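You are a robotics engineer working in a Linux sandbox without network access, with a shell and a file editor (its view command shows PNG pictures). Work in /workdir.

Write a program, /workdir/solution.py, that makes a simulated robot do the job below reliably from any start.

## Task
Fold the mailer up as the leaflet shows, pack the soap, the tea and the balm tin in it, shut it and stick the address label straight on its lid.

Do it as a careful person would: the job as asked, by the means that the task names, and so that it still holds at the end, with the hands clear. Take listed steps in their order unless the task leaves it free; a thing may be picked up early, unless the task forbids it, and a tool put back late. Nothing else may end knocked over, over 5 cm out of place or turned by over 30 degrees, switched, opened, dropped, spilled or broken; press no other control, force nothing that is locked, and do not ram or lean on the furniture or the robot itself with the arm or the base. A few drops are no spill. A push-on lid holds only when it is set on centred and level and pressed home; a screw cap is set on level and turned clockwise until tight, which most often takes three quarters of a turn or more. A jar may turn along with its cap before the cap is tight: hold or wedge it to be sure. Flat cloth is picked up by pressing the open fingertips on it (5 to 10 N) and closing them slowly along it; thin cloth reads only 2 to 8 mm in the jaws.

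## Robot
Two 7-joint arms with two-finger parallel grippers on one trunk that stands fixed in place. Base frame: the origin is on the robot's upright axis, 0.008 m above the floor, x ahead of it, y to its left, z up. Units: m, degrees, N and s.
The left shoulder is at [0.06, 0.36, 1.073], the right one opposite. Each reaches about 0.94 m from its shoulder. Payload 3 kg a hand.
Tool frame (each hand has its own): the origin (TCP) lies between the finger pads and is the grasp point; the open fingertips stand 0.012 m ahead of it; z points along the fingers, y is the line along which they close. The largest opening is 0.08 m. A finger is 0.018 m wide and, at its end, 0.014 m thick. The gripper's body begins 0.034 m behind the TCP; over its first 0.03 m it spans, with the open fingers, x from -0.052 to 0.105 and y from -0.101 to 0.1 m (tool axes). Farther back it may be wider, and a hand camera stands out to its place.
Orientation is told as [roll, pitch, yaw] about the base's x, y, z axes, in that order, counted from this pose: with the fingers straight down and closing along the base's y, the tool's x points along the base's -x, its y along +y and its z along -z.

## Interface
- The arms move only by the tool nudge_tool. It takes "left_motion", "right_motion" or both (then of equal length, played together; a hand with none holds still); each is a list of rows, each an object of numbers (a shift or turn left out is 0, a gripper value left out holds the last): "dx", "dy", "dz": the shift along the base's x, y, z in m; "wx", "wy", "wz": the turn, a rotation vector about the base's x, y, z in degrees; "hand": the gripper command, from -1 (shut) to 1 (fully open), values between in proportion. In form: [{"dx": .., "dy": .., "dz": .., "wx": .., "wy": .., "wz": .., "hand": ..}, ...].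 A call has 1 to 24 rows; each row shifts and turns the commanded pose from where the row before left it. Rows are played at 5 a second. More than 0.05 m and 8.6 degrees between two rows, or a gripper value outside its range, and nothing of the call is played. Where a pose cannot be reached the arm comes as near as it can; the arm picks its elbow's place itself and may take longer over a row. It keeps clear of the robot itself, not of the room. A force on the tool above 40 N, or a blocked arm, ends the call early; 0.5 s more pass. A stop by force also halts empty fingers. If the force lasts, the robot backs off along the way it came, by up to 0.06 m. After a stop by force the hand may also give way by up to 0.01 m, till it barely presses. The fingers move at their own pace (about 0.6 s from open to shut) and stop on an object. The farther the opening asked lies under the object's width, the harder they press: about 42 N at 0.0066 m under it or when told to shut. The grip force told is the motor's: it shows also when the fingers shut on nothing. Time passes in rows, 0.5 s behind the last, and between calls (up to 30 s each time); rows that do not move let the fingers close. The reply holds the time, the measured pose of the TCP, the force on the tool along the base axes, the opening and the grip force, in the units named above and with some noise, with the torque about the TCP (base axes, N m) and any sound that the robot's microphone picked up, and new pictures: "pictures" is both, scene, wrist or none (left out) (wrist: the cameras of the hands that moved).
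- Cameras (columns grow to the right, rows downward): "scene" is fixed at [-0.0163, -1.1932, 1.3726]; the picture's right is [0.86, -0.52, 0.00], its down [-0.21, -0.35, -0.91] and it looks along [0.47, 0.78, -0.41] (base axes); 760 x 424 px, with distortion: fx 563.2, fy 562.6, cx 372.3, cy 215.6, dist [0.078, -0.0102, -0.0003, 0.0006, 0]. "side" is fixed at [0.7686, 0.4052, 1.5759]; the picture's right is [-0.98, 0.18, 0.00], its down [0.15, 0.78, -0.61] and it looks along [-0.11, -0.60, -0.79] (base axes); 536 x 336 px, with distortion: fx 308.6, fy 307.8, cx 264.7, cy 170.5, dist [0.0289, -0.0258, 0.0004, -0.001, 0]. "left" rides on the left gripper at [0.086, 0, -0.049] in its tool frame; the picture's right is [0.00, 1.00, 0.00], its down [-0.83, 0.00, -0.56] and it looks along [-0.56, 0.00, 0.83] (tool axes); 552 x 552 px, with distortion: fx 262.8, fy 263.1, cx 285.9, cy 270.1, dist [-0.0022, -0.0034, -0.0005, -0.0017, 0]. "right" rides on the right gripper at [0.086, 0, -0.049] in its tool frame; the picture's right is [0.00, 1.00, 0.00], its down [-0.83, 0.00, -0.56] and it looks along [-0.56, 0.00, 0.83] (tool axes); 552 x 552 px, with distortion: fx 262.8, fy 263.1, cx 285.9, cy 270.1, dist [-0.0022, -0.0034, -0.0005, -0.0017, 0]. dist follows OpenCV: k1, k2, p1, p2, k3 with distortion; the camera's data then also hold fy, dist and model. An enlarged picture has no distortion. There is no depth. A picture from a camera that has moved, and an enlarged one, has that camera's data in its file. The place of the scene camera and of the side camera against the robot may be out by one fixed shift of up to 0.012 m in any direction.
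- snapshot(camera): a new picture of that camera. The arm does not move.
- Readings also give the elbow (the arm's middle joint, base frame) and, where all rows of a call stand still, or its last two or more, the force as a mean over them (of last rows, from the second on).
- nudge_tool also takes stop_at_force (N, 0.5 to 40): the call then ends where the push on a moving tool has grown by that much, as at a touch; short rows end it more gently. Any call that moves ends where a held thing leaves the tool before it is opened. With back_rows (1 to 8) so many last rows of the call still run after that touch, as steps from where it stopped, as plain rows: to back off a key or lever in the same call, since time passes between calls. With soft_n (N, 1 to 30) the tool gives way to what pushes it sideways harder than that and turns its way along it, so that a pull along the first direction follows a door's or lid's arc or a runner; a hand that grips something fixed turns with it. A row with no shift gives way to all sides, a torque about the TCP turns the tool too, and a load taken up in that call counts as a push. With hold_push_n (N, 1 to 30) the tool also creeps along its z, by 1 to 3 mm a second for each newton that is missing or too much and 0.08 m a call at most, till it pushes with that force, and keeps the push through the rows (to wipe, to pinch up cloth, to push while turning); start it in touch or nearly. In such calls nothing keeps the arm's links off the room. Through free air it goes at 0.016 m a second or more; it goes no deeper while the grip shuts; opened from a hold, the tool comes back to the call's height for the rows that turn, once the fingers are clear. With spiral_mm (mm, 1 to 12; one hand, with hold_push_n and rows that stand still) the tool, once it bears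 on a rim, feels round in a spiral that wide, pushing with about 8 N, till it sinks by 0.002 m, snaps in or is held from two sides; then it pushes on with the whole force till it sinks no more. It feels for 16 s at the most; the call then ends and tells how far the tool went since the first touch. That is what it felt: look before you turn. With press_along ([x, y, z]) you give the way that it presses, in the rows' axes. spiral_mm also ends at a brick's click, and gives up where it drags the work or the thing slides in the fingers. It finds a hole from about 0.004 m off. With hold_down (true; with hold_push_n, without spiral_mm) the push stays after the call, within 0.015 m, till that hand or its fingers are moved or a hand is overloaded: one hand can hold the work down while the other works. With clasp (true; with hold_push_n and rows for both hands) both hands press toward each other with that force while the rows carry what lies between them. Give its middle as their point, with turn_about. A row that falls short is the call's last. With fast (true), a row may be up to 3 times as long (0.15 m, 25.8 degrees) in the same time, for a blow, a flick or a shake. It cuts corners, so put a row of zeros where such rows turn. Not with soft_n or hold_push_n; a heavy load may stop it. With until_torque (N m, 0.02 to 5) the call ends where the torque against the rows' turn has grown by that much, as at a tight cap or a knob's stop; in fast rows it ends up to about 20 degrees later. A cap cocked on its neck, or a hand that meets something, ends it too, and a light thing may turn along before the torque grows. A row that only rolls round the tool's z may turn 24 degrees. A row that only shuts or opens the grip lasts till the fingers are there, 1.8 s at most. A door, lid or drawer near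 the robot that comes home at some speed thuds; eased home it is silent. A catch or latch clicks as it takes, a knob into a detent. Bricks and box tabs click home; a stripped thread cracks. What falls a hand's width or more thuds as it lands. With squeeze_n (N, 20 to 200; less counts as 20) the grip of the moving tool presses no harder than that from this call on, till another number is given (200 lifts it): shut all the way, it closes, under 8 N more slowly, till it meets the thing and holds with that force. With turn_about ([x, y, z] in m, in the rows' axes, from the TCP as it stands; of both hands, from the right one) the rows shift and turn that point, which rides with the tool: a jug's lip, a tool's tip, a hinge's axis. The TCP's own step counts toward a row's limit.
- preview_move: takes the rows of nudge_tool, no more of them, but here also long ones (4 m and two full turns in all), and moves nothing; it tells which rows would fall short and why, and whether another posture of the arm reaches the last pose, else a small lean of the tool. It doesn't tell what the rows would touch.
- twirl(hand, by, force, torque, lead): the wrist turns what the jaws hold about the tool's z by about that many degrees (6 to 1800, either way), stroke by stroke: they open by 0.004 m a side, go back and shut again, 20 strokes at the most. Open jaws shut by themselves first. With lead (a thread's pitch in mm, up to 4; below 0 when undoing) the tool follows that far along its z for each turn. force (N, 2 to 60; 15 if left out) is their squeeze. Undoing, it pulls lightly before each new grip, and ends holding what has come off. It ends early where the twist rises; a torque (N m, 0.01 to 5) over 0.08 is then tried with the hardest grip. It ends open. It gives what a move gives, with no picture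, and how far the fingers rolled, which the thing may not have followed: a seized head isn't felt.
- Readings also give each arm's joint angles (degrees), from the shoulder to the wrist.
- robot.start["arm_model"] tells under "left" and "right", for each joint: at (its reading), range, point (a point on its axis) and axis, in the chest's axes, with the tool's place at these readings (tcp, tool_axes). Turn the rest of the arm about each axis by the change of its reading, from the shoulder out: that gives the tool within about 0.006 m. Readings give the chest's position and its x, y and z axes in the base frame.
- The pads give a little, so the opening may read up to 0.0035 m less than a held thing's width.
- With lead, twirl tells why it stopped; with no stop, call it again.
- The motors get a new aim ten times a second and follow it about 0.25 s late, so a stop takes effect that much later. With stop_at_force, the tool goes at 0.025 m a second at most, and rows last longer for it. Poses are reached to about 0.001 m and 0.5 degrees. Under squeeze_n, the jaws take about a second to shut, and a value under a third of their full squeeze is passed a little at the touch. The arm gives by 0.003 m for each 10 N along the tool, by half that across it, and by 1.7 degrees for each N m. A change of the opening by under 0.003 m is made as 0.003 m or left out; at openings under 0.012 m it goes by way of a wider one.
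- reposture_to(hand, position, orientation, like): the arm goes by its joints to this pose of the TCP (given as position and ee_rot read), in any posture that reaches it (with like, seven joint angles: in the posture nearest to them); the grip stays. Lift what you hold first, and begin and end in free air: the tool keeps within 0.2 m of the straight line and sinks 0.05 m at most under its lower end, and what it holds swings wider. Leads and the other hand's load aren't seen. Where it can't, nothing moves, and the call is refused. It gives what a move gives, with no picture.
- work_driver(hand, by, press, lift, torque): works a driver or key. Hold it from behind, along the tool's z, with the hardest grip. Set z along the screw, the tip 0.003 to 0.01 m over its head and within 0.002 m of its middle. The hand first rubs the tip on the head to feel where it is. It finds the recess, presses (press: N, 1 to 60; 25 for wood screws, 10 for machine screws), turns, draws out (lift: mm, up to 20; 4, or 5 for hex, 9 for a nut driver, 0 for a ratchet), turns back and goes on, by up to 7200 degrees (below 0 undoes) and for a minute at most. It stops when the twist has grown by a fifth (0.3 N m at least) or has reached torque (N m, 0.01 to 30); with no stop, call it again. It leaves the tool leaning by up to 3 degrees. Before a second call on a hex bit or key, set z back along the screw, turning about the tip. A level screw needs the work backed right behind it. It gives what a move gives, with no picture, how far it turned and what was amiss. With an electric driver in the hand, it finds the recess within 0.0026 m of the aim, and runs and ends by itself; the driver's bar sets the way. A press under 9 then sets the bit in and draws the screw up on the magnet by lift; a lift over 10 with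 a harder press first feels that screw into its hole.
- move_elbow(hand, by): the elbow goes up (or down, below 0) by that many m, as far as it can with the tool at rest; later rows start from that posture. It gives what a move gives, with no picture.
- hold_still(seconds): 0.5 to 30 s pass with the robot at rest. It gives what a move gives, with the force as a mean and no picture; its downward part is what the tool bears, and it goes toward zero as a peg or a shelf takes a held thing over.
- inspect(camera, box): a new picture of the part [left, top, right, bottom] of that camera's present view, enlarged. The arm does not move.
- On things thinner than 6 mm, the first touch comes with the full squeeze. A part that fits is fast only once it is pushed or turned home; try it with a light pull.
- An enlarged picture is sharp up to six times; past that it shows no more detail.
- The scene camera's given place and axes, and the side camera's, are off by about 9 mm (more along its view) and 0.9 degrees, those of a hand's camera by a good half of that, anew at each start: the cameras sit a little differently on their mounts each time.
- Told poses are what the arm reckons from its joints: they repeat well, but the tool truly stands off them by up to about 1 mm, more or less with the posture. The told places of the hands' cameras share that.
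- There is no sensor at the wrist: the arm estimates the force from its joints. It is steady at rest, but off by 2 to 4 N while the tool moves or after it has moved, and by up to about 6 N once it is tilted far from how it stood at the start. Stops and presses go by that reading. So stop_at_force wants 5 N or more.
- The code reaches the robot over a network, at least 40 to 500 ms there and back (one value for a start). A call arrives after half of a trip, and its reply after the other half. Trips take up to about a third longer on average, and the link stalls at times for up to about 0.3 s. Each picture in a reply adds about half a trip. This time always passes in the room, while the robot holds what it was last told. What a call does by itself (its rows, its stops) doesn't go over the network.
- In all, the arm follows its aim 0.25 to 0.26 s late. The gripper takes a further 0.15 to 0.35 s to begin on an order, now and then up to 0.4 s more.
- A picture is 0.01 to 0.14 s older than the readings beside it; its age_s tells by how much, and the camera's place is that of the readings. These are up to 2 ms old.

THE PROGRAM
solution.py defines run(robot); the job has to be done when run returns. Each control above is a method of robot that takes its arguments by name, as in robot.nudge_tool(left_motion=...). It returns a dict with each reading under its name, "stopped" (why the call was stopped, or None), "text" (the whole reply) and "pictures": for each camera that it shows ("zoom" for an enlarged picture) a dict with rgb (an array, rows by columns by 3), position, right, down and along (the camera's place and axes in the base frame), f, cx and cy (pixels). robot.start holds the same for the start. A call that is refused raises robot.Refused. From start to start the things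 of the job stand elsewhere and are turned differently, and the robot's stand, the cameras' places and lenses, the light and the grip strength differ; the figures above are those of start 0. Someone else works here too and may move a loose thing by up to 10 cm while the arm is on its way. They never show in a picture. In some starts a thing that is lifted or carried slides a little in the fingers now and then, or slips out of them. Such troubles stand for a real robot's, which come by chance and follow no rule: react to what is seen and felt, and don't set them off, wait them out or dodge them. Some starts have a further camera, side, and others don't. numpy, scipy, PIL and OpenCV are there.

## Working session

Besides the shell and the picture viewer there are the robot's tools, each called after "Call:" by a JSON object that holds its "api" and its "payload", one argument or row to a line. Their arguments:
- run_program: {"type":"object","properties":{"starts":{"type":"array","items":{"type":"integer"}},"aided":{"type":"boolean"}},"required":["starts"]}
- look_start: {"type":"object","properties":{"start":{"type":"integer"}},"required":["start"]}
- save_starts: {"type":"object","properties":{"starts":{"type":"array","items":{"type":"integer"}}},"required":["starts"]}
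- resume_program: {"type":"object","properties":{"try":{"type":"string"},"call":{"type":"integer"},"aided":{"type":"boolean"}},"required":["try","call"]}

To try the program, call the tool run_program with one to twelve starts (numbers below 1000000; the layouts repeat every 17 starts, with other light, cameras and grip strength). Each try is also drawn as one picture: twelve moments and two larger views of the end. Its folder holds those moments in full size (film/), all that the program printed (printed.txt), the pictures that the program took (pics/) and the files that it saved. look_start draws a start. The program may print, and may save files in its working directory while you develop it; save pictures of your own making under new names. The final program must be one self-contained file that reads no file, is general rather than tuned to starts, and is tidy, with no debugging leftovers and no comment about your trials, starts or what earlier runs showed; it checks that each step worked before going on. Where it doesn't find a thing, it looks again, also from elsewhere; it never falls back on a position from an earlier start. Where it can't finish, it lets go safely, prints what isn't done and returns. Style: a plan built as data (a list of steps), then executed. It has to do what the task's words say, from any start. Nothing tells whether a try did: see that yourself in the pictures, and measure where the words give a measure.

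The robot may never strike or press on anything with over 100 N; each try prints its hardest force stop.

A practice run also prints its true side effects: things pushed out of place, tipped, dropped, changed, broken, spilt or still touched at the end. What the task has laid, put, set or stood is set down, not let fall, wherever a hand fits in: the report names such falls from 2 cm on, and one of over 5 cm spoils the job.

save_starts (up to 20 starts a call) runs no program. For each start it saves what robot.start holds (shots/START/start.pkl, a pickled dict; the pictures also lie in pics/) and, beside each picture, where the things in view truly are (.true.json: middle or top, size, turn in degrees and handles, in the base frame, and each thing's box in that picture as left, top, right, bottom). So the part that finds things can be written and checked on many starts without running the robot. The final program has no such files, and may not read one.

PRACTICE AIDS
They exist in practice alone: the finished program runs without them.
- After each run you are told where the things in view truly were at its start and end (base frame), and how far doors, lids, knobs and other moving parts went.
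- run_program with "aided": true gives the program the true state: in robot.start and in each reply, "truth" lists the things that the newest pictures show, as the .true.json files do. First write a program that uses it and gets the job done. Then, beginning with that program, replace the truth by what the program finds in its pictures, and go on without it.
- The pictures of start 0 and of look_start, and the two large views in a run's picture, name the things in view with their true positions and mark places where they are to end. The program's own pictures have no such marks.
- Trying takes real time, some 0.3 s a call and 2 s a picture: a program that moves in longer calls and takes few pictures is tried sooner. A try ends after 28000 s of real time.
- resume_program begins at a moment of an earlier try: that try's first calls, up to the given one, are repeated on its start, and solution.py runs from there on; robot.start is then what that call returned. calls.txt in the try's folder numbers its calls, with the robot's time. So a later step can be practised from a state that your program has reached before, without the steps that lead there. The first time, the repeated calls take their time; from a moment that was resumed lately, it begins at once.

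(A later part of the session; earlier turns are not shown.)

```bash
cd /workdir && cat dev/sight.py dev/bench.py
```

```text
# The flat blank, with u to its right and v towards its lid from the middle of its base.
# For each panel: the panel that it hangs on, a point on that crease, and its corners at u > 0.
MIDDLE_PANELS = {
    'front wall': ('base', (0, -52.5), [(100, -52.5), (100, -106.4)]),
    'back wall': ('base', (0, 52.5), [(100, 52.5), (100, 107.3)]),
    'lid': ('back wall', (0, 107.3), [(92.3, 107.3), (92.3, 209.1)]),
    'tuck flap': ('lid', (0, 209.1), [(87, 209.1), (87, 238), (81, 250), (72, 255.4), (62, 257)]),
}
SIDE_PANELS = {
    'front ear': ('front wall', (100, 0), [(100, -55), (147.3, -56), (147.3, -89), (122, -103), (100, -104)]),
    'back ear': ('back wall', (100, 0), [(100, 55), (147.3, 56), (147.3, 89), (122, 103), (100, 104)]),
    'wing': ('lid', (92.3, 0), [(92.3, 108), (108, 116), (120, 127), (137, 152), (137, 185), (92.3, 201.5)]),
    'outer wall': ('base', (103.3, 0), [(103.3, -52.5), (158.3, -52.5), (158.3, 52.5), (103.3, 52.5)]),
    'wall top': ('{} outer wall', (158.3, 0), [(158.3, -49.5), (165.1, -49), (165.1, 49), (158.3, 49.5)]),
    'inner wall': ('{} wall top', (165.1, 0), [(165.1, -48.7), (216.7, -45.8), (216.7, 45.8), (165.1, 48.7)]),
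}
PANELS = {name: (parent, np.append(crease, 0.0), np.vstack([corners, np.multiply(corners, (-1, 1))]))
          for name, (parent, crease, corners) in MIDDLE_PANELS.items()}
PANELS.update({f'{hand} {name}': (parent.format(hand), np.append(crease, 0.0) * side, np.multiply(corners, (side, 1)))
               for hand, side in SIDE.items() for name, (parent, crease, corners) in SIDE_PANELS.items()})
MAP_CORNER, MAP_CELL, MAP_SHAPE = np.array([100.0, -920.0]), 4.0, (240, 420)


def slab(length, width, bottom, top):
    return np.array([(x * length / 2, y * width / 2, z) for x in (-1, 1) for y in (-1, 1) for z in (bottom, top)])


def drum(radius, bottom, top):
    return np.array([(radius * cos(angle), radius * sin(angle), z) for angle in range(0, 360, 15) for z in (bottom, top)])


def tipped(frame, angle):
    """The mailer's frame when its front is lifted and its back crease stays on the table."""
    return frame.sub((0, 52.5, 0), y=(0, cos(angle), -sin(angle)), z=(0, sin(angle), cos(angle))).sub((0, -52.5, 0))


def mailer_faces(folds, eye):
    """The face that each panel shows to the eye."""
    base = tipped(Frame(UP * 1.5, np.eye(3)), folds['base'])
    places, faces = {'base': base}, [base.out(slab(206.6, 105, 1.5, 1.5)[::2])]
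    for name, (parent, crease, corners) in PANELS.items():
        fold = turn(np.sign([crease[1], -crease[0], 0]) * folds[name])
        place = places[name] = places[parent].sub(crease - fold @ crease, *fold.T)
        faces.append(place.out(np.insert(corners, 2, 1.5 * np.tanh(place.into(eye)[2] / 5), axis=1)))
    return faces


def map_cells(height):
    cells = MAP_CORNER + MAP_CELL * np.moveaxis(np.indices(MAP_SHAPE), 0, -1)
    return np.dstack([cells, np.full(MAP_SHAPE, height)])


def painted(shape, outlines):
    """A mask with the convex hulls of the outlines (as column, row) filled."""
    mask = np.zeros(shape, np.uint8)
    for outline in outlines:
        cv2.fillConvexPoly(mask, cv2.convexHull(np.int32(np.clip(outline, -5000, 5000) * 8)), 1, shift=3)
    return mask


def sampled(image, pixels):
    return cv2.remap(image, np.float32(pixels), None, cv2.INTER_LINEAR)


def disc(radius):
    return cv2.getStructuringElement(cv2.MORPH_ELLIPSE, (2 * radius + 1,) * 2)


class View:
    """One picture of a hand's camera, split into how much each pixel has of each colour of the job."""

    def __init__(self, picture, mount):
        self.focal, self.centre = np.array([picture['f'], picture.get('fy', picture['f'])]), np.array([picture['cx'], picture['cy']])
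        self.told = Frame(np.array(picture['position']) * 1000, np.column_stack([picture[key] for key in ('right', 'down', 'along')]))
        self.mount = mount
        lens = np.vstack([np.column_stack([np.diag(self.focal), self.centre]), UP])
        rgb = cv2.undistort(np.float32(picture['rgb']), lens, np.array(picture.get('dist', np.zeros(5))))
        self.rgb = cv2.GaussianBlur(rgb, (0, 0), 0.8)
        red, green, blue = cv2.split(np.log(self.rgb + 8))
        warm, sallow = red - green, green - blue
        rays = (np.dstack(np.indices(warm.shape)[::-1]) - self.centre) / self.focal
        fingers = (rays[..., 1] > 0.33) & (np.abs(rays[..., 0]) > 0.35) & (np.abs(rays[..., 0]) < 0.25 + rays[..., 1] * 1.2)
        self.clear = cv2.erode(np.float32(~fingers & (rays[..., 1] < 0.75) & (rgb.max(axis=2) > 0)), disc(3))
        wood = (warm > 0.1) & (warm < 0.35) & (sallow > 0.2) & (self.clear > 0)
        yellow = cv2.GaussianBlur(sallow - 1.5 * warm, (0, 0), 1)
        yellow -= np.median(yellow[wood]) if wood.any() else 0
        tints = {'green': np.minimum((0.15 - warm) / 0.4, sallow / 0.2),
                 'blue': (0.15 - sallow) / 0.35,
                 'yellow': np.minimum(np.minimum(yellow / 0.13, (warm + 0.04) / 0.08), sallow / 0.3),
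                 'red': np.minimum(-yellow / 0.4, warm / 0.3),
                 'white': (blue - np.median(blue[wood] if wood.any() else blue) + 0.4) / 1.1,
                 'wood': np.minimum(np.minimum(warm / 0.16, (sallow - 0.08) / 0.22), (0.5 - warm) / 0.2)}
        self.tints = {name: np.clip(tint, 0, 1) for name, tint in tints.items()}

    def camera(self):
        return Frame(self.told.out(self.mount[:3]), self.told.axes @ turn(self.mount[3:]))

    def project(self, points):
        rays = self.camera().into(points)
        return rays[..., :2] / np.maximum(rays[..., 2:], 1) * self.focal + self.centre

    def from_above(self, tint, height):
        """A map of the tint on that level, from -1 to 1, with 0 where this view does not reach."""
        return sampled((2 * self.tints[tint] - 1) * self.clear, self.project(map_cells(height)))


class Thing:
    """Something of one tint, made of convex solids, whose state holds its place, its yaw and its other measures."""

    def __init__(self, tint, solids, level, symmetry=360, **state):
        self.tint, self.solids, self.level, self.symmetry = tint, solids, level, symmetry
        self.state = {'x': 550.0, 'y': 0.0, 'z': 0.0, 'yaw': 0.0, **state}

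    @property
    def frame(self):
        return Frame([self.state[key] for key in 'xyz'], spin(self.state['yaw']))

    def corners(self, view):
        frame = self.frame
        return [frame.out(solid) for solid in self.solids(self.state, frame.into(view.told.origin))]

    def search(self, views, allowed, span=180):
        """Puts the thing on the allowed map cell, and at the yaw, where its outline suits the views best."""
        level, start, best = self.state['z'] + self.level, self.state['yaw'], (-np.inf,)
        maps = [view.from_above(self.tint, level) for view in views]
        for self.state['yaw'] in start + np.arange(-min(span, self.symmetry / 2), min(span, self.symmetry / 2), 7.5):
            score = 0
            for view, tint in zip(views, maps):
                eye = view.told.origin
                shades = [(eye + (solid - eye) * (eye[2] - level) / np.maximum(eye[2] - solid[:, 2:], 60)
                           - self.frame.origin)[:, 1::-1] / MAP_CELL for solid in self.corners(view)]
                half = int(min(np.abs(np.vstack(shades)).max() + 6, 90))
                inside = painted((2 * half + 1,) * 2, [shade + half for shade in shades])
                rim = cv2.dilate(inside, disc(4)) - inside
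                score = score + cv2.filter2D(tint, -1, inside / max(inside.sum(), 1) - rim / max(rim.sum(), 1), borderType=cv2.BORDER_CONSTANT)
            score = np.where(allowed, score, -99)
            cell = np.unravel_index(score.argmax(), MAP_SHAPE)
            best = max(best, (score[cell], *(MAP_CORNER + MAP_CELL * np.array(cell)), wrap(self.state['yaw'])))
        self.state.update(zip(('x', 'y', 'yaw'), best[1:]))

    def choose(self, views, options):
        """Takes on the measures that suit the views best; where they cannot tell, the ones listed earlier."""
        tint, clear, covers = np.hstack([2 * view.tints[self.tint] - 1 for view in views]), np.hstack([view.clear for view in views]), []
        for option in options:
            self.state.update(option)
            covers.append(clear * np.hstack([painted(view.clear.shape, map(view.project, self.corners(view))) for view in views]))
        gains = [np.sum((cover - covers[0]) * tint - 0.5 * np.abs(cover - covers[0])) - 2 * rank for rank, cover in enumerate(covers)]
        self.state.update(options[np.argmax(gains)])

    def showing(self, views):
        """How much of its outline holds its tint, in the view that shows it best."""
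        covers = [painted(view.clear.shape, map(view.project, self.corners(view))) for view in views]
        return max(np.sum(view.tints[self.tint] * cover) / max(cover.sum(), 1) for view, cover in zip(views, covers))

    def edges(self, view, reach):
        """Points of the outline (as weights of the corners), their normals, and where the tint ends along these."""
        outlines = [view.project(solid) for solid in self.corners(view)]
        pixels, weights, normals, first = np.vstack(outlines), [], [], 0
        pick = np.eye(len(pixels))
        for outline in outlines:
            hull = first + cv2.convexHull(np.float32(outline), returnPoints=False).ravel()
            first += len(outline)
            for a, b in zip(hull, np.roll(hull, -1)):
                along = pixels[b] - pixels[a]
                count = int(np.clip(np.linalg.norm(along) / 4, 1, 150))
                for part in (np.arange(count) + 0.5) / count:
                    weights.append(pick[a] * (1 - part) + pick[b] * part)
                    normals.append(unit((along[1] + 1e-9, -along[0])))
        weights, normals, offsets = np.array(weights), np.array(normals), np.arange(-reach - 4, reach + 3.1, 0.5)
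        lines = (weights @ pixels)[:, None] + normals[:, None] * offsets[:, None]
        covered = sampled(np.float32(painted(view.clear.shape, outlines)), lines[:, (offsets >= 2) & (offsets <= 4)])
        shown = (covered.max(axis=1) < 0.3) & (sampled(view.clear, lines[:, np.abs(offsets) <= 4]).min(axis=1) > 0.9)
        tint = sampled(view.tints[self.tint], lines) - 0.5
        ends = (tint[:, 3:-4] > 0) & (tint[:, 4:-3] <= 0) & (tint[:, :-7] - tint[:, 7:] > 0.35)
        nearest = 3 + np.where(ends, np.abs(offsets[3:-4] + 0.25), np.inf).argmin(axis=1)
        found = np.flatnonzero(shown & ends.any(axis=1))
        contrast, spots = np.sum(np.gradient(sampled(view.rgb, lines), axis=1) ** 2, axis=2) ** 1.5 + 1e-6, offsets[nearest] + 0.25
        for _ in range(3):
            pull = contrast * np.exp(-((offsets - spots[:, None]) / 1.8) ** 2)
            spots = pull @ offsets / pull.sum(axis=1)
        return weights[found], normals[found], (weights @ pixels + normals * spots[:, None])[found], shown.sum()

    def fit(self, views, doubts, mounts=(), reaches=(10, 7, 4, 2)):
        """Adjusts the measures named in `doubts`, and the mounts, to the views. Tells the share of the outline that was found."""
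        mount_doubt = np.tile([5, 5, 5, 0.5, 0.5, 0.5], len(mounts))
        prior = np.array([0, *(self.state[name] for name in doubts), *0 * mount_doubt])
        scale = np.array([0.7, *doubts.values(), *mount_doubt])
        values = np.concatenate([prior[:1 + len(doubts)], *mounts])

        def misses(values):
            self.state.update(zip(doubts, values[1:]))
            for mount, part in zip(mounts, values[1 + len(doubts):].reshape(-1, 6)):
                mount[:] = part
            return np.concatenate([((weights @ view.project(np.vstack(self.corners(view))) - spots) * normals).sum(axis=1) + values[0]
                                   for view, (weights, normals, spots, _) in zip(views, edges)])

        for reach in reaches:
            edges = [self.edges(view, reach) for view in views]
            miss = misses(values)
            slopes = np.column_stack([(misses(values + step) - miss) / 0.01 for step in np.diag(scale * 0.01)])
            change = np.zeros(len(values))
            for _ in range(6):
                trust = 0.3 / (1 + ((miss + slopes @ change) / (0.25 * reach)) ** 2)
                change = np.linalg.solve(slopes.T * trust @ slopes + np.eye(len(values)), (prior - values) / scale - slopes.T * trust @ miss)
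            values = values + change * scale
            miss = misses(values)
        return (np.abs(miss) < 1.5).sum() / max(sum(edge[3] for edge in edges), 12)


Good = namedtuple('Good', 'tint solid width place lean')
GOODS = {'soap': Good('yellow', slab(75, 49, 2, 21), 50, -49, 8),
         'tea': Good('blue', slab(75, 42, 0, 22), 42, 53, -8),
         'balm tin': Good('red', drum(24, 13, 21), 48, 4, 0)}
LABEL_HEIGHT = 75

# The room that each stage of the work takes round the mailer, as discs (u, v, radius): high up, and close to the table.
FLAT_ROOM = [(0, -150, 125), (-100, -150, 110), (160, 0, 85), (0, 150, 150), (0, 300, 125)]
FLAT_FLOOR = [(0, -160, 55), (-100, -160, 50), (0, 290, 60), (0, 385, 45), (0, 52, 225)]
BOX_ROOM = [(side * u, v, radius) for side in (-1, 1) for u, v, radius in ((275, -15, 100), (150, -30, 120), (60, 90, 100), (190, 90, 75))]
BOX_FLOOR = [(side * u, v, radius) for side in (-1, 1) for u, v, radius in ((165, 60, 60), (165, -60, 60), (240, -15, 45), (300, -15, 45))]
TURNING_ROOM = [(0, 0, 250)]
EDGE_ROOM = [(-40, -170, 110), (160, 0, 85), (0, 150, 150)]
HAND_ROOM = [(0, 75, 38), (0, -75, 38), (-90, 0, 30), (40, 0, 25)]


def eye_pose(place, target, slant, roll=0.0):
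    """The open hand with its camera on the place, turned towards the target and `slant` degrees off straight down."""
    place = np.array([np.clip(place[0], 320, 640), *place[1:]])
    R = spin(heading(target - place)) @ turn((0, 34 - slant, 0)) @ DOWNWARD @ turn(np.array([sin(34), 0, -cos(34)]) * roll)
    return Pose(place - R @ (86, 0, -49), R, 80)


def apart(points, point):
    return np.linalg.norm(np.asarray(points)[..., :2] - np.asarray(point)[..., :2], axis=-1)


def lack(have, need):
    return np.maximum(need - have, 0)


def cheapest(cells, cost):
    return cells[np.unravel_index(cost.argmin(), cost.shape)]


class Bench:
    """What is known of the table and the things on it, and the looks that tell it."""

    def __init__(self, rig):
        self.rig, self.mounts = rig, {hand: np.zeros(6) for hand in HANDS}
        self.mailer = Thing('green', mailer_faces, 3, z=740.0, **dict.fromkeys(['base', *PANELS], 0.0))
        self.things = {name: Thing(good.tint, lambda *_, good=good: [good.solid], 20, 180 if good.lean else 1) for name, good in GOODS.items()}
        self.things['label'] = Thing('white', lambda *_: [slab(85, 60, LABEL_HEIGHT, LABEL_HEIGHT)[::2]], LABEL_HEIGHT, 180)
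        self.loose, self.views = {'base'}, []
        self.table = self.cells = self.inland = self.clearance = self.turning_spot = self.edge_spot = self.flat_spot = self.box_spot = None

    @property
    def height(self):
        return self.mailer.state['z']

    @property
    def lid_angle(self):
        """How far the lid leans forward from upright."""
        return self.mailer.state['back wall'] + self.mailer.state['lid'] - 90

    def view(self, hand):
        return View(self.rig.robot.snapshot(camera=hand)['pictures'][hand], self.mounts[hand])

    def watch(self, target, back=100, aside=290, above=310, slant=40, roll=0):
        """Takes both hands clear, to either side of the target, and looks at it."""
        target = np.array([*target[:2], self.height])
        self.rig.travel_both({hand: eye_pose(target + (-back, -side * aside, above), target, slant, side * roll)
                              for hand, side in SIDE.items()}, self.height + 130)
        return [self.view(hand) for hand in HANDS]

    def overview(self):
        places = {hand: np.array([320, -30 - 350 * side, 1170]) for hand, side in SIDE.items()}
        self.rig.travel_both({hand: eye_pose(place, place + (400, 80 * SIDE[hand], 0), 34) for hand, place in places.items()}, self.height + 260)
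        return [self.view(hand) for hand in HANDS]

    def close_views(self):
        middle = self.mailer.frame.out((0, 50, 0))
        return self.watch(middle, 170, 200, 380, 26, -45) + self.watch(middle, 30, 310, 320, 44)

    def find_table(self, views):
        """The table's frame lies on its front edge, with x pointing inland."""
        self.cells = map_cells(self.height)
        wood = np.sign(sum(np.maximum(view.from_above('wood', self.height), view.from_above('green', self.height)) for view in views))
        ahead, best = (self.cells[..., 0] < 720) & (np.abs(self.cells[..., 1] + 120) < 450), (-np.inf,)
        for yaw in np.arange(-20, 20.1, 0.5):
            beyond = np.histogram((self.cells @ spin(yaw))[ahead, 0], range(0, 900, 2), weights=wood[ahead])[0][::-1].cumsum()[::-1]
            best = max(best, (beyond.max(), 2.0 * beyond.argmax() / cos(yaw), yaw))
        edge = Thing('wood', lambda *_: [slab(100, 800, -25, 0) + (50, -120, 0)], 0, x=best[1], z=self.height, yaw=best[2])
        edge.fit(views, {'x': 10, 'yaw': 2})
        self.table = edge.frame
        depth, across, _ = np.moveaxis(self.table.into(self.cells), -1, 0)
        band = (depth > 20) & (depth < 250)
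        sums = np.histogram(across[band], range(-1000, 801, 4), weights=wood[band] - 0.1)[0].cumsum()
        right_end, left_end = -1000 + 4 * sums[:200].argmin(), 4 * sums[250:].argmax()
        self.inland = np.min([depth, across - right_end, left_end - across, 560 - depth], axis=0)

    def find_obstacles(self, views):
        """Whatever shows as bare wood in no view, and is none of the job's things, stands in the way."""
        bare = np.max([view.from_above('wood', self.height) for view in views], axis=0) > 0.2
        known = [solid for thing in (self.mailer, *map(self.things.get, GOODS)) for solid in thing.corners(views[0])]
        known = cv2.dilate(painted(MAP_SHAPE, [(solid[:, :2] - MAP_CORNER)[:, ::-1] / MAP_CELL for solid in known]), disc(4))
        feeder = self.things['label'].frame.out(slab(145, 120, 0, 0) + (30, 0, 0))
        blocked = cv2.morphologyEx(np.uint8(~bare & (known == 0) & (self.inland > 10)), cv2.MORPH_OPEN, disc(4))
        blocked |= painted(MAP_SHAPE, [(feeder[:, :2] - MAP_CORNER)[:, ::-1] / MAP_CELL])
        self.clearance = MAP_CELL * (cv2.distanceTransform(1 - blocked, cv2.DIST_L2, 5) - cv2.distanceTransform(blocked, cv2.DIST_L2, 5))

    def crowding(self, places, yaw, room):
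        """By how many millimetres, in all, the discs of the room would run into obstacles."""
        total = 0
        for u, v, radius in room:
            index = np.int32(np.clip(((places + spin(yaw) @ (u, v, 0))[..., :2] - MAP_CORNER) / MAP_CELL + 0.5, 0, np.subtract(MAP_SHAPE, 1)))
            total = total + lack(self.clearance[index[..., 0], index[..., 1]], radius)
        return total

    def choose_spots(self):
        """Where the blank is turned, where it lies across the table's edge, where its walls go up and where the box is finished."""
        cells, yaw, depth = self.cells, self.table.yaw, self.table.into(self.cells)[..., 0]
        cost = 6 * self.crowding(cells, yaw - 90, BOX_ROOM) + 9 * lack(self.inland, 85) + apart(cells, (560, 0))
        self.box_spot = Frame(cheapest(cells, cost), spin(yaw - 90))
        cost = 6 * self.crowding(cells, yaw, TURNING_ROOM) + 2 * lack(depth, 190) + 9 * lack(self.inland, 110) + apart(cells, self.box_spot.origin)
        self.turning_spot = Frame(cheapest(cells, cost), spin(yaw))
        cost = 6 * self.crowding(cells, yaw, FLAT_ROOM) + 9 * lack(depth, 78) + apart(cells, (490, -70))
        self.flat_spot = Frame(cheapest(cells, cost), spin(yaw))
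        cost = 6 * self.crowding(cells, yaw, EDGE_ROOM) + 50 * lack(2, np.abs(depth - 78)) + np.abs(cells[..., 1] + 75)
        self.edge_spot = Frame(cheapest(cells, cost), spin(yaw))

    def intrusion(self, places):
        """By how many millimetres a good on these places would lie in the way of the folding."""
        way = np.linspace(self.mailer.frame.out((0, 50, 0)), self.turning_spot.origin, 6)
        discs = [(middle, 238) for middle in way] + [(middle, 222) for middle in np.linspace(way[-1], self.edge_spot.out((0, 50, 0)), 4)]
        discs += [(spot.out((u, v, 0)), radius) for spot, floor in ((self.flat_spot, FLAT_FLOOR), (self.box_spot, BOX_FLOOR)) for u, v, radius in floor]
        return np.max([lack(np.abs(self.box_spot.into(places)[..., 0]), 255), *(lack(apart(places, middle), radius + 45) for middle, radius in discs)], axis=0)

    def jostling(self, name, places):
        return sum(lack(apart(places, self.things[other].frame.origin), 110) for other in GOODS if other != name)

    def parking_place(self, name, hand):
        cells, reach = self.cells, apart(self.cells, self.rig.arms[hand].points[0])
        faults = self.intrusion(cells) + self.jostling(name, cells) + 2 * lack(self.inland, 55) + lack(reach, 330) + lack(720, reach)
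        faults += self.crowding(cells, self.table.yaw, [(0, 0, 65), (0, 85, 35), (0, -85, 35), (-90, 0, 35)])
        return cheapest(cells, 20 * faults + apart(cells, self.things[name].frame.origin))

    def settle(self, name, views, radius):
        """Looks for a thing in the views, within the radius of where it was; tells whether it is there."""
        thing = self.things[name]
        before = dict(thing.state)
        thing.search(views, (self.inland > 0) & (apart(self.cells, thing.frame.origin) < radius))
        found = thing.fit(views, {'x': 10, 'y': 10, 'yaw': 8}) > 0.45
        thing.state = {**thing.state, 'yaw': wrap(thing.state['yaw'], 180)} if found else before
        return found

    def find(self, name, views):
        """Finds a thing in the views, or else from other places."""
        for attempt in range(3):
            if self.settle(name, views, np.inf):
                return
            views = self.overview() + self.watch((600, (1 - attempt) * 200 - 100), 200, 240, 400, 34)
        raise Trouble(f'the {name} is nowhere to be seen')

    def read_folds(self, guesses):
        """Fits the mailer to the last views, trying its folds from each guess on; tells the share of the outline that was found."""
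        mailer, readings = self.mailer, []
        for guess in guesses:
            mailer.state.update(guess)
            for name, angle in guess.items():
                mailer.choose(self.views, [{name: angle + change} for change in sorted(range(-102, 103, 6), key=abs)
                                           if min(0, angle - 30) <= angle + change <= 125])
            readings.append({name: mailer.state[name] for name in guess})
        mailer.choose(self.views, readings)
        return mailer.fit(self.views, {'x': 15, 'y': 15, 'yaw': 6, **dict.fromkeys(sorted(self.loose), 4)})

    def look(self, folds=None):
        """Takes the hands clear and finds the mailer again. The folds must lie in their (lowest, usual, highest) range."""
        folds, mailer = folds or {}, self.mailer
        guesses = [{name: usual for name, (_, usual, _) in folds.items()}, {name: mailer.state[name] for name in folds}]
        self.loose |= set(folds)
        mailer.state.update(guesses[0])
        expected = dict(mailer.state)
        for attempt in range(4):
            middle = mailer.frame.out((0, 50 * cos(expected['back wall']), 0))
            if attempt < 2:
                self.views = self.watch(middle) if expected['lid'] < 80 else self.watch(middle, 100, 300, 220, 52)
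            else:
                self.views = self.overview() + self.watch(middle, 60, 280, 380, 36)
            for searching in (False, True):
                if searching:
                    mailer.state.update(expected)
                    mailer.search(self.views, (self.inland > 0) & (apart(self.cells, mailer.frame.origin) < 200 * (1 + attempt)), 60 * (1 + attempt))
                mailer.fit(self.views, {'x': 15, 'y': 15, 'yaw': 6}, reaches=(10, 6))
                if self.read_folds(guesses) > 0.55:
                    amiss = [name for name, (lowest, _, highest) in folds.items() if not lowest <= mailer.state[name] <= highest]
                    if amiss:
                        raise Trouble(', '.join(f'the {name} stands at {mailer.state[name]:.0f} degrees' for name in amiss))
                    return mailer.frame
        raise Trouble('the mailer is not to be made out')

    def fix(self, folds):
        """Takes these folds as held at their usual angles from now on."""
        self.mailer.state.update({name: usual for name, (_, usual, _) in folds.items()})
        self.loose -= set(folds)
```

```bash
cd /workdir && sed -n 1,380p dev/steps.py
```

```text
# Getting ready

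def nearer_hand(place):
    return 'left' if place[1] > -60 else 'right'


def survey(rig, bench):
    """Finds everything, and learns from the blank's outline how the cameras sit on the hands."""
    blank, mounts, doubts = bench.mailer, list(bench.mounts.values()), {'x': 30, 'y': 30, 'yaw': 10}
    rig.rest()
    views = bench.overview() + bench.watch((560, -80), 200, 240, 400, 34)
    blank.search(views, True)
    blank.fit(views, {**doubts, 'z': 15})
    views += bench.close_views()
    if blank.fit(views, {**doubts, 'z': 15}, mounts, (10, 7, 4, 2, 2)) < 0.7:
        raise Trouble('the flat mailer is not to be made out')
    hand = nearer_hand(blank.frame.origin)
    touch = Pose(blank.frame.out((0, 0, 3 + TIP + 3)), DOWNWARD, 30)
    rig.travel(hand, raised(touch, 10), bench.height + 130)
    depth = rig.bear(hand, touch, -UP, 2.5, 8)
    rig.move({hand: raised(touch, 60)})
    if depth is None:
        raise Trouble('the mailer is not to be felt where it was seen')
    blank.state['z'] += 3 - depth
    blank.fit(views, doubts, mounts)
    bench.find_table(views)
    for name, thing in bench.things.items():
        thing.state['z'] = bench.height
        bench.find(name, views)
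    bench.find_obstacles(views)
    bench.choose_spots()
    bench.look()


def hover(rig, bench, hand, name, pose_over):
    """Brings the hand over a thing, till its camera shows the thing where it was expected."""
    thing = bench.things[name]
    for attempt in range(5):
        expected, pose = thing.frame, pose_over(thing.frame)
        rig.travel(hand, pose._replace(p=pose.p + pose.R @ (15, 0, -15) * attempt, gap=80), pose.p[2])
        if not bench.settle(name, [bench.view(hand)], 150):
            bench.find(name, bench.watch(bench.box_spot.origin, 230, 330, 380, 30))
        elif apart(expected.origin, thing.frame.origin) < 12:
            return thing.frame
    raise Trouble(f'the {name} is not to be made out from close by')


def grasp_of(bench, name, hand):
    """The way to take a good by its upper half that leaves the fingers and the hand most room."""
    good, frame = GOODS[name], bench.things[name].frame
    solids = [bench.things[other].frame.out(GOODS[other].solid) for other in GOODS if other != name]
    others = np.vstack([np.linspace(solid, np.roll(solid, shift, axis=0), 12).reshape(-1, 3) for solid in solids for shift in (2, 4)])

    def fault(yaw, back, spare):
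        along, across, _ = np.abs(Frame(frame.origin, spin(yaw)).into(others) + (back, 0, 0)).T
        return (300 * np.minimum(lack(along, 15), lack(across, good.width / 2 + spare + 22)).max()
                + 20 * bench.crowding(frame.origin, yaw, HAND_ROOM) + abs(wrap(yaw - 20 * SIDE[hand])) + 9 * abs(back - 4) - 9 * spare)

    yaws, backs = ([frame.yaw, wrap(frame.yaw + 180)], range(-20, 21, 8)) if good.lean else (range(-90, 151, 15), [0])
    yaw, back, spare = min(product(yaws, backs, (12, 6)), key=lambda way: fault(*way))
    shoulder = (bench.rig.arms[hand].points[0] - frame.origin)[:2] @ spin(yaw)[:2, :2]
    stretch = unit(shoulder) * np.interp(np.linalg.norm(shoulder), (730, 800), (0, 10))
    return Frame(frame.origin, spin(yaw)).pose((-back, 0, 10), (-1, 0, 0), good.width + 2 * spare, leaning(*stretch))


def check_held(rig, hand, name):
    if abs(rig.gap(hand) - GOODS[name].width + 1) > 5:
        raise Trouble(f'the {name} is not in the hand')


def pick_up(rig, bench, hand, name):
    """Tells how far from its middle the good is held."""
    hover(rig, bench, hand, name, lambda frame: raised(grasp_of(bench, name, hand), 105))
    grasp = grasp_of(bench, name, hand)
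    rig.travel(hand, raised(grasp, 30), grasp.p[2] + 80)
    if rig.move({hand: grasp}, step=6, stop_at_force=12):
        raise Trouble(f'something is in the way at the {name}')
    rig.grip(hand, 0, squeeze_n=20)
    check_held(rig, hand, name)
    rig.loads[hand] = grasp._replace(gap=0)
    return (grasp.p - bench.things[name].frame.origin) @ grasp.R[:, 0]


def set_down(rig, hand, name, pose, height):
    rig.travel(hand, raised(pose, 30), height)
    check_held(rig, hand, name)
    if rig.move({hand: [raised(pose, height) for height in (10, 7, 4, 2, 0)]}, step=5, stop_at_force=12) and rig.aim[hand].p[2] > pose.p[2] + 11:
        raise Trouble(f'something lies under the {name}')
    rig.grip(hand, GOODS[name].width + 4)
    del rig.loads[hand]
    rig.move({hand: [drawn_back(rig.aim[hand], distance) for distance in (6, 14, 100)]}, step=15, squeeze_n=200)


def clear_away(rig, bench, name):
    """Sets a good aside if it lies where the blank is to be turned or folded, close to another, or at arm's length."""
    thing = bench.things[name]
    spot, hand = thing.frame.origin, nearer_hand(thing.frame.origin)
    if max(bench.intrusion(spot), bench.jostling(name, spot), apart(spot, rig.arms[hand].points[0]) - 730) > 8:
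        back = pick_up(rig, bench, hand, name)
        place = Frame(bench.parking_place(name, hand), bench.table.axes)
        thing.state.update(x=place.origin[0], y=place.origin[1], yaw=place.yaw)
        set_down(rig, hand, name, place.pose((-back, 0, 10), (-1, 0, 0), 0), bench.height + 110)
        if not bench.settle(name, [bench.view(hand)], 40):
            raise Trouble(f'the {name} is not where it was set down')


# The flat blank

def drag(rig, bench, middle, shift, sweep):
    """Slides and turns the blank under one fingertip of each hand, set on its flat part to either side of the middle."""
    blank, paths, away = bench.mailer.frame, {}, 1 if middle[0] + shift[0] / 2 < 520 else -1
    outline = painted((600, 600), [face[:, :2] + 300 for face in mailer_faces(bench.mailer.state, UP)])
    room = cv2.distanceTransform(cv2.morphologyEx(outline, cv2.MORPH_CLOSE, disc(4)), cv2.DIST_L2, 5)
    for hand, side in SIDE.items():
        spots = {radius: middle + spin(-sweep / 2) @ (0, -side * radius, 0) for radius in range(50, int(min(150, 235 - blank.into(middle)[1])), 5)}
        radius = max(radius for radius, spot in spots.items()
                     if radius == 50 or room.T[tuple(np.int32(blank.into(spot)[:2] + 300))] > 24 and bench.table.into(spot)[0] > 20)
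        paths[hand] = [Frame(middle + shift * 1.05 * part, spin(sweep * (part - 0.5))).pose(
            (0, -side * radius, -3), (0, -side, 0), 16, leaning(10 * away, -side * 10), (9, 21, TIP), (away, 0, 0)) for part in np.linspace(0, 1, 9)]
    rig.travel_both({hand: raised(path[0], 30) for hand, path in paths.items()}, bench.height + 110)
    rig.move({hand: path[0] for hand, path in paths.items()}, step=5)
    rig.move(paths, step=12, snags=1)
    rig.move({hand: raised(path[-1], 30) for hand, path in paths.items()}, step=10)


def turn_blank(rig, bench):
    for _ in range(9):
        blank = bench.look()
        middle = blank.out((0, 50, 0))
        shift, angle = bench.turning_spot.origin - middle, wrap(bench.turning_spot.yaw - blank.yaw)
        if abs(angle) < 12:
            return
        cramped = bench.crowding(middle, 0, TURNING_ROOM) > 15 and np.linalg.norm(shift) > 30
        drag(rig, bench, middle, shift, 0 if cramped else np.clip(angle * 1.25, -70, 70))
    raise Trouble('the blank does not turn')


def slide_blank(rig, bench, spot, middle, tolerance):
    """Slides the blank to the spot by the part round its point `middle`."""
    for _ in range(6):
        blank = bench.mailer.frame
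        angle = wrap(spot.yaw - blank.yaw)
        if np.all(np.abs([*spot.into(blank.origin)[:2], angle]) < tolerance):
            return
        drag(rig, bench, blank.out(middle), spot.out(middle) - blank.out(middle), np.clip(angle * 1.25, -70, 70))
        bench.look()
    raise Trouble('the blank does not slide')


def slide_over_edge(rig, bench):
    turn_blank(rig, bench)
    slide_blank(rig, bench, bench.edge_spot, (0, 50, 0), (9, 20, 5))


def slide_inland(rig, bench):
    bench.look()
    slide_blank(rig, bench, bench.flat_spot, (0, 150, 0), (40, 25, 10))


def flat_hold(box, u, v, lean):
    return box.pose((u, v, 3), (0, np.sign(lean), 0), 60, leaning(0, lean), (9, 0, TIP))


def press_on(rig, hand, pose, force):
    """Sets the fingertips on the board and presses it to the table."""
    rig.move({hand: raised(pose, 7)}, step=15)
    idle, depth = rig.force(hand)[2], 6.0
    for _ in range(3):
        rig.move({hand: raised(pose, -depth)}, step=3, snags=1)
        missing = force - (rig.force(hand)[2] - idle)
        if abs(missing) < 2:
            break
        depth = min(depth + missing / 2.6, 13)
    if missing > force / 2:
        raise Trouble('nothing to hold down was felt')


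def rock_blank(rig, bench):
    """Breaks the back crease by lifting the front edge where it overhangs, so that the blank rocks on that crease."""
    box = bench.mailer.frame
    u, away = -bench.table.into(box.out((0, -106, 0)))[0] - 20, np.interp(bench.table.origin[0], (290, 480), (33, 5))

    def pad(angle, out=0.0):
        point = (u, 52.5 - 157 * cos(angle) - out, 1.5 + 157 * sin(angle))
        fingers = leaning(0, -min(16 + 2 * angle, 24 + angle / 2)) * cos(away) - (sin(away), 0, 0)
        return box.pose(point, (-1, 0, 0), 80, fingers, (0, 40, 2), (0, -1, 0))

    rig.travel('left', raised(flat_hold(box, 0, 75, 25), 30), bench.height + 130)
    press_on(rig, 'left', flat_hold(box, 0, 75, 25), 22)
    rig.travel('right', raised(pad(0, 14), 30), bench.height + 130, [pad(0), pad(40)])
    if rig.move({'right': pad(0, 14)}, step=6, stop_at_force=10):
        raise Trouble('the finger does not pass the edge of the table')
    rig.move({'right': [pad(angle) for angle in [0, 3, *range(6, 43, 6), *range(36, 11, -6)]] + [pad(10, 20), raised(pad(10, 30), 50)]}, step=10)
    rig.move({'left': raised(rig.aim['left'], 50)}, step=10)


def fold_front(rig, bench):
    box = bench.mailer.frame
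    crease = box.sub((25, -52.5, 1.5), (0, -1, 0), (1, 0, 0))

    def tip(out, height):
        return crease.pose((out, 0, height), (1, 0, 0), 50, leaning(29), (-8.5, 0, TIP))

    def push(angle):
        return tip(42 * cos(angle) + 1.5 * sin(angle), max(9.5, 42 * sin(angle) - 1.5 * cos(angle)))

    rig.travel('left', raised(flat_hold(box, 0, 75, 25), 30), bench.height + 130)
    press_on(rig, 'left', flat_hold(box, 0, 75, 25), 14)
    rig.travel('right', tip(75, 30), bench.height + 110, [push(15), push(150)])
    rig.move({'right': [tip(75, 10), tip(46, 9.5)]}, step=10)
    for v, lean, angles in ((10, 25, [*range(15, 76, 10), *range(65, 14, -10)]), (28, 28, [*range(20, 151, 10), *range(140, 49, -10)])):
        hold = flat_hold(box, -19, v, lean)
        rig.move({'left': [raised(rig.aim['left'], 30), raised(hold, 20)]}, step=10)
        press_on(rig, 'left', hold, 23)
        rig.move({'right': [push(angle) for angle in angles]})
    rig.move({hand: raised(rig.aim[hand], 110) for hand in HANDS})


def fold_back(rig, bench):
    box = bench.mailer.frame
    crease = box.sub((0, 52.5, 1.5), (0, 1, 0), (1, 0, 0))

    def push(angle, reach, lean, behind=0.0, give=0.0):
        point = (reach * cos(angle) + (1.5 - give) * sin(angle), 0, reach * sin(angle) - (1.5 - give) * cos(angle))
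        return crease.pose(point, (1, 0, 0), 50, leaning(lean), (-8.5, 0, TIP - behind))

    def over(angle, firm=1.0):
        return push(angle, np.interp(angle, (100, 125), (62, 50)), np.interp(angle, (80, 100, 150), (50, 44, 25)),
                    give=firm * np.interp(angle, (100, 135, 150), (2, 7, 13)))

    hold = flat_hold(box, 0, -28, -27)
    lift = [push(angle, 204, np.interp(angle, (10, 40), (30, 46)), 14) for angle in [6, *range(10, 45, 7)]]
    lift += [push(angle, 190, 46) for angle in range(50, 100, 7)]
    rig.travel('left', raised(push(6, 230, 30, 14), 20), bench.height + 150, lift + [over(140)])
    rig.move({'left': push(6, 230, 30, 14)}, step=8)
    rig.travel('right', drawn_back(hold, 10), bench.height + 150)
    press_on(rig, 'right', hold, 26)
    rig.move({'left': lift})
    rig.move({'left': push(99, 62, 44)}, step=15)
    rig.move({'left': [over(angle) for angle in range(105, 141, 5)]})
    rig.move({'left': [over(angle, 0.3) for angle in range(136, 79, -8)] + [push(35, 110, 40), push(20, 220, 30)]}, step=15)
    rig.move({'right': [raised(hold, 5), drawn_back(hold, 100)]}, step=15)


# The tray

def pinch_board(rig, hand, what, thickness=3.0):
    rig.grip(hand, 0)
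    if abs(rig.gap(hand) - thickness) > 2:
        raise Trouble(f'the {hand} hand missed the {what}')


def wall_hold(box, hand, angle, gap=0):
    side, along = SIDE[hand], np.array([0, -cos(angle), sin(angle)])
    return box.pose((side * 80, -52.5, 1.5) + along * 24, (side, 0, 0), gap, -along * cos(10) - (side * sin(10), 0, 0), (0, 0, 0))


def take_wall(rig, bench, hand):
    box, angle = bench.mailer.frame, np.clip(bench.mailer.state['front wall'] + 8, 76, 86)
    rig.travel(hand, drawn_back(wall_hold(box, hand, angle, 40), 55), bench.height + 130)
    rig.move({hand: wall_hold(box, hand, angle, 40)}, step=10)
    pinch_board(rig, hand, 'front wall')
    return angle


def brace_wall(rig, box, hand, angle):
    rig.move({hand: raised(wall_hold(box, hand, angle), -6)}, step=3, swing=4)


def leave_wall(rig, box, hand, angle):
    rig.move({hand: wall_hold(box, hand, angle)}, step=3, swing=4)
    rig.grip(hand, 40)
    rig.move({hand: drawn_back(rig.aim[hand], 70)})


def stand_aside(rig, box, hand):
    rig.travel(hand, box.pose((SIDE[hand] * 260, -50, 140), (0, -1, 0), 44), box.origin[2] + 100)


def turn_tray(rig, bench):
    """Takes the blank by its front wall to where the box is finished."""
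    ends = bench.mailer.frame, bench.box_spot
    way = [ends[0], *(Frame(bench.turning_spot.origin, end.axes) for end in ends), ends[1]]
    angle = take_wall(rig, bench, 'right')
    rig.move({'right': [wall_hold(Frame(start.origin + (end.origin - start.origin) * part, spin(start.yaw + wrap(end.yaw - start.yaw) * part)), 'right', angle)
                        for start, end in zip(way, way[1:]) for part in np.linspace(0, 1, 9)[1:]]}, step=20)
    leave_wall(rig, bench.box_spot, 'right', angle)
    bench.mailer.state.update(x=bench.box_spot.origin[0], y=bench.box_spot.origin[1], yaw=bench.box_spot.yaw)


def sweep_ear(rig, box, hand, end, wall, first=0):
    """Pushes the ear of the front (end -1) or back wall flat on that wall, so that it springs back square."""
    corner = box.sub((SIDE[hand] * 100, end * 52.5, 1.5), (SIDE[hand], 0, 0), (0, end, 0))

    def push(angle, off=0.0):
        slope = np.interp(angle, (0, 30, 100, 170), (wall, max(wall, 85), max(wall, 85), wall))
        point = (32 * cos(angle) + (1.5 + off) * sin(angle),
                 30 * cos(slope) / sin(slope) - 32 * sin(angle) + 10.5 * np.clip(3 * cos(angle), -1, 1) + off * cos(angle), 26)
        forward = np.interp(angle, (35, 70, 110, 150), (0, 26, 26, 14)) * (end > 0)
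        return corner.pose(point, (0, -end, 0), 44, leaning(15, -forward), (0, -36, TIP), (1, 0, 0))

    sweep = [push(angle) for angle in [*range(first, 181, 10), *range(165, 59, -15)]]
    rig.travel(hand, raised(push(first, 16), 40), box.origin[2] + 85, sweep)
    rig.move({hand: [push(first, 16), *sweep]}, step=10)


def raise_back(rig, box, hand):
    """Pulls the back wall upright by its ear and lets it go gently, so that it rests as steeply as it can."""
    def hold(angle, gap=0):
        along, inward = np.array([0, cos(angle), sin(angle)]), np.array([0, -sin(angle), cos(angle)])
        return box.pose((SIDE[hand] * 100, 52.5, 1.5) + along * 28 + inward * 30, (0, -1, 0), gap, leaning(0, 60 - angle), (0, 0, 0))

    rig.travel(hand, raised(hold(66, 40), 40), box.origin[2] + 90)
    rig.move({hand: hold(66, 40)}, step=10)
    pinch_board(rig, hand, 'back ear')
    rig.move({hand: [hold(angle) for angle in (75, 85, 92, 88, 84, 80)]})
    rig.grip(hand, 40)
    rig.move({hand: raised(rig.aim[hand], 60)})


def fold_ears(rig, bench, hand):
    box, holder = bench.mailer.frame, OTHER[hand]
    take_wall(rig, bench, holder)
    brace_wall(rig, box, holder, 85)
    sweep_ear(rig, box, hand, -1, 83)
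    sweep_ear(rig, box, hand, 1, bench.mailer.state['back wall'])
    raise_back(rig, box, hand)
    stand_aside(rig, box, hand)
    leave_wall(rig, box, holder, 80)


def lift_side(rig, bench, hand):
    """Tips the box till a finger fits under its side strip, and bends the strip up. Ears that would bar it are pushed in first."""
    box, holder = bench.mailer.frame, OTHER[hand]
    crease = box.sub((SIDE[hand] * 103.3, 0, 1.5), (SIDE[hand], 0, 0))

    def pad(angle, out=0):
        point = (115.5 * cos(angle) + out, -10, 115.5 * sin(angle))
        return crease.pose(point, (0, -1, 0), 36, leaning(25, -8 * min(1, angle / 60)), (0, 18, 0), (1, 0, 0))

    wall, upright = take_wall(rig, bench, holder), bench.mailer.state['back wall'] > 82
    if upright:
        brace_wall(rig, box, holder, 89)
        for end in (-1, 1):
            sweep_ear(rig, box, hand, end, 90, 60)
    rig.travel(hand, raised(pad(10, 25), 25), bench.height + 100, [pad(10), pad(100)])
    rig.move({hand: pad(10, 25), holder: wall_hold(tipped(box, 10), holder, wall)}, step=8, swing=4)
    rig.move({holder: wall_hold(tipped(box, 20), holder, wall)}, step=8, swing=4)
    rig.move({hand: pad(10)}, step=10)
    rig.move({holder: [wall_hold(tipped(box, angle), holder, wall) for angle in (15, 10, 5, 0)]})
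    brace_wall(rig, box, holder, 89)
    rig.move({hand: [pad(angle) for angle in [*range(20, 101, 10), *range(90, 39, -10)]] + [pad(30, 35)]})
    if not upright:
        rig.move({hand: raised(rig.aim[hand], 40)})
        raise_back(rig, box, hand)
    stand_aside(rig, box, hand)
    leave_wall(rig, box, holder, wall + 2)


def corner_hold(box, hand, angle, press):
    """The jaws round the front ear while the back of the hand bears on the top of the back ear."""
    side = SIDE[hand]
    point = (side * (100 + 84 * sin(12)), 52.5 - 22 * sin(angle) + 51 * cos(angle), 1.5 + 22 * cos(angle) + 51 * sin(angle) - press)
    along = np.array([side * sin(12), cos(12), 0])
    return box.pose(point, -along, 40, -along * sin(10) - UP * cos(10), (-44, 0, -40))


def hold_both_walls(rig, bench, hand):
    """Leaves one hand holding the front and the back wall upright."""
    box, helper, angle = bench.mailer.frame, OTHER[hand], bench.mailer.state['back wall']
    take_wall(rig, bench, helper)
    brace_wall(rig, box, helper, 90)
    rig.travel(hand, corner_hold(box, hand, angle, -12), bench.height + 100)
    rig.move({hand: [corner_hold(box, hand, step, 5) for step in np.linspace(angle, 90, 5)]}, step=4)
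    pinch_board(rig, hand, 'front ear')
    rig.grip(helper, 30)
    rig.move({helper: drawn_back(rig.aim[helper], 70)})
```

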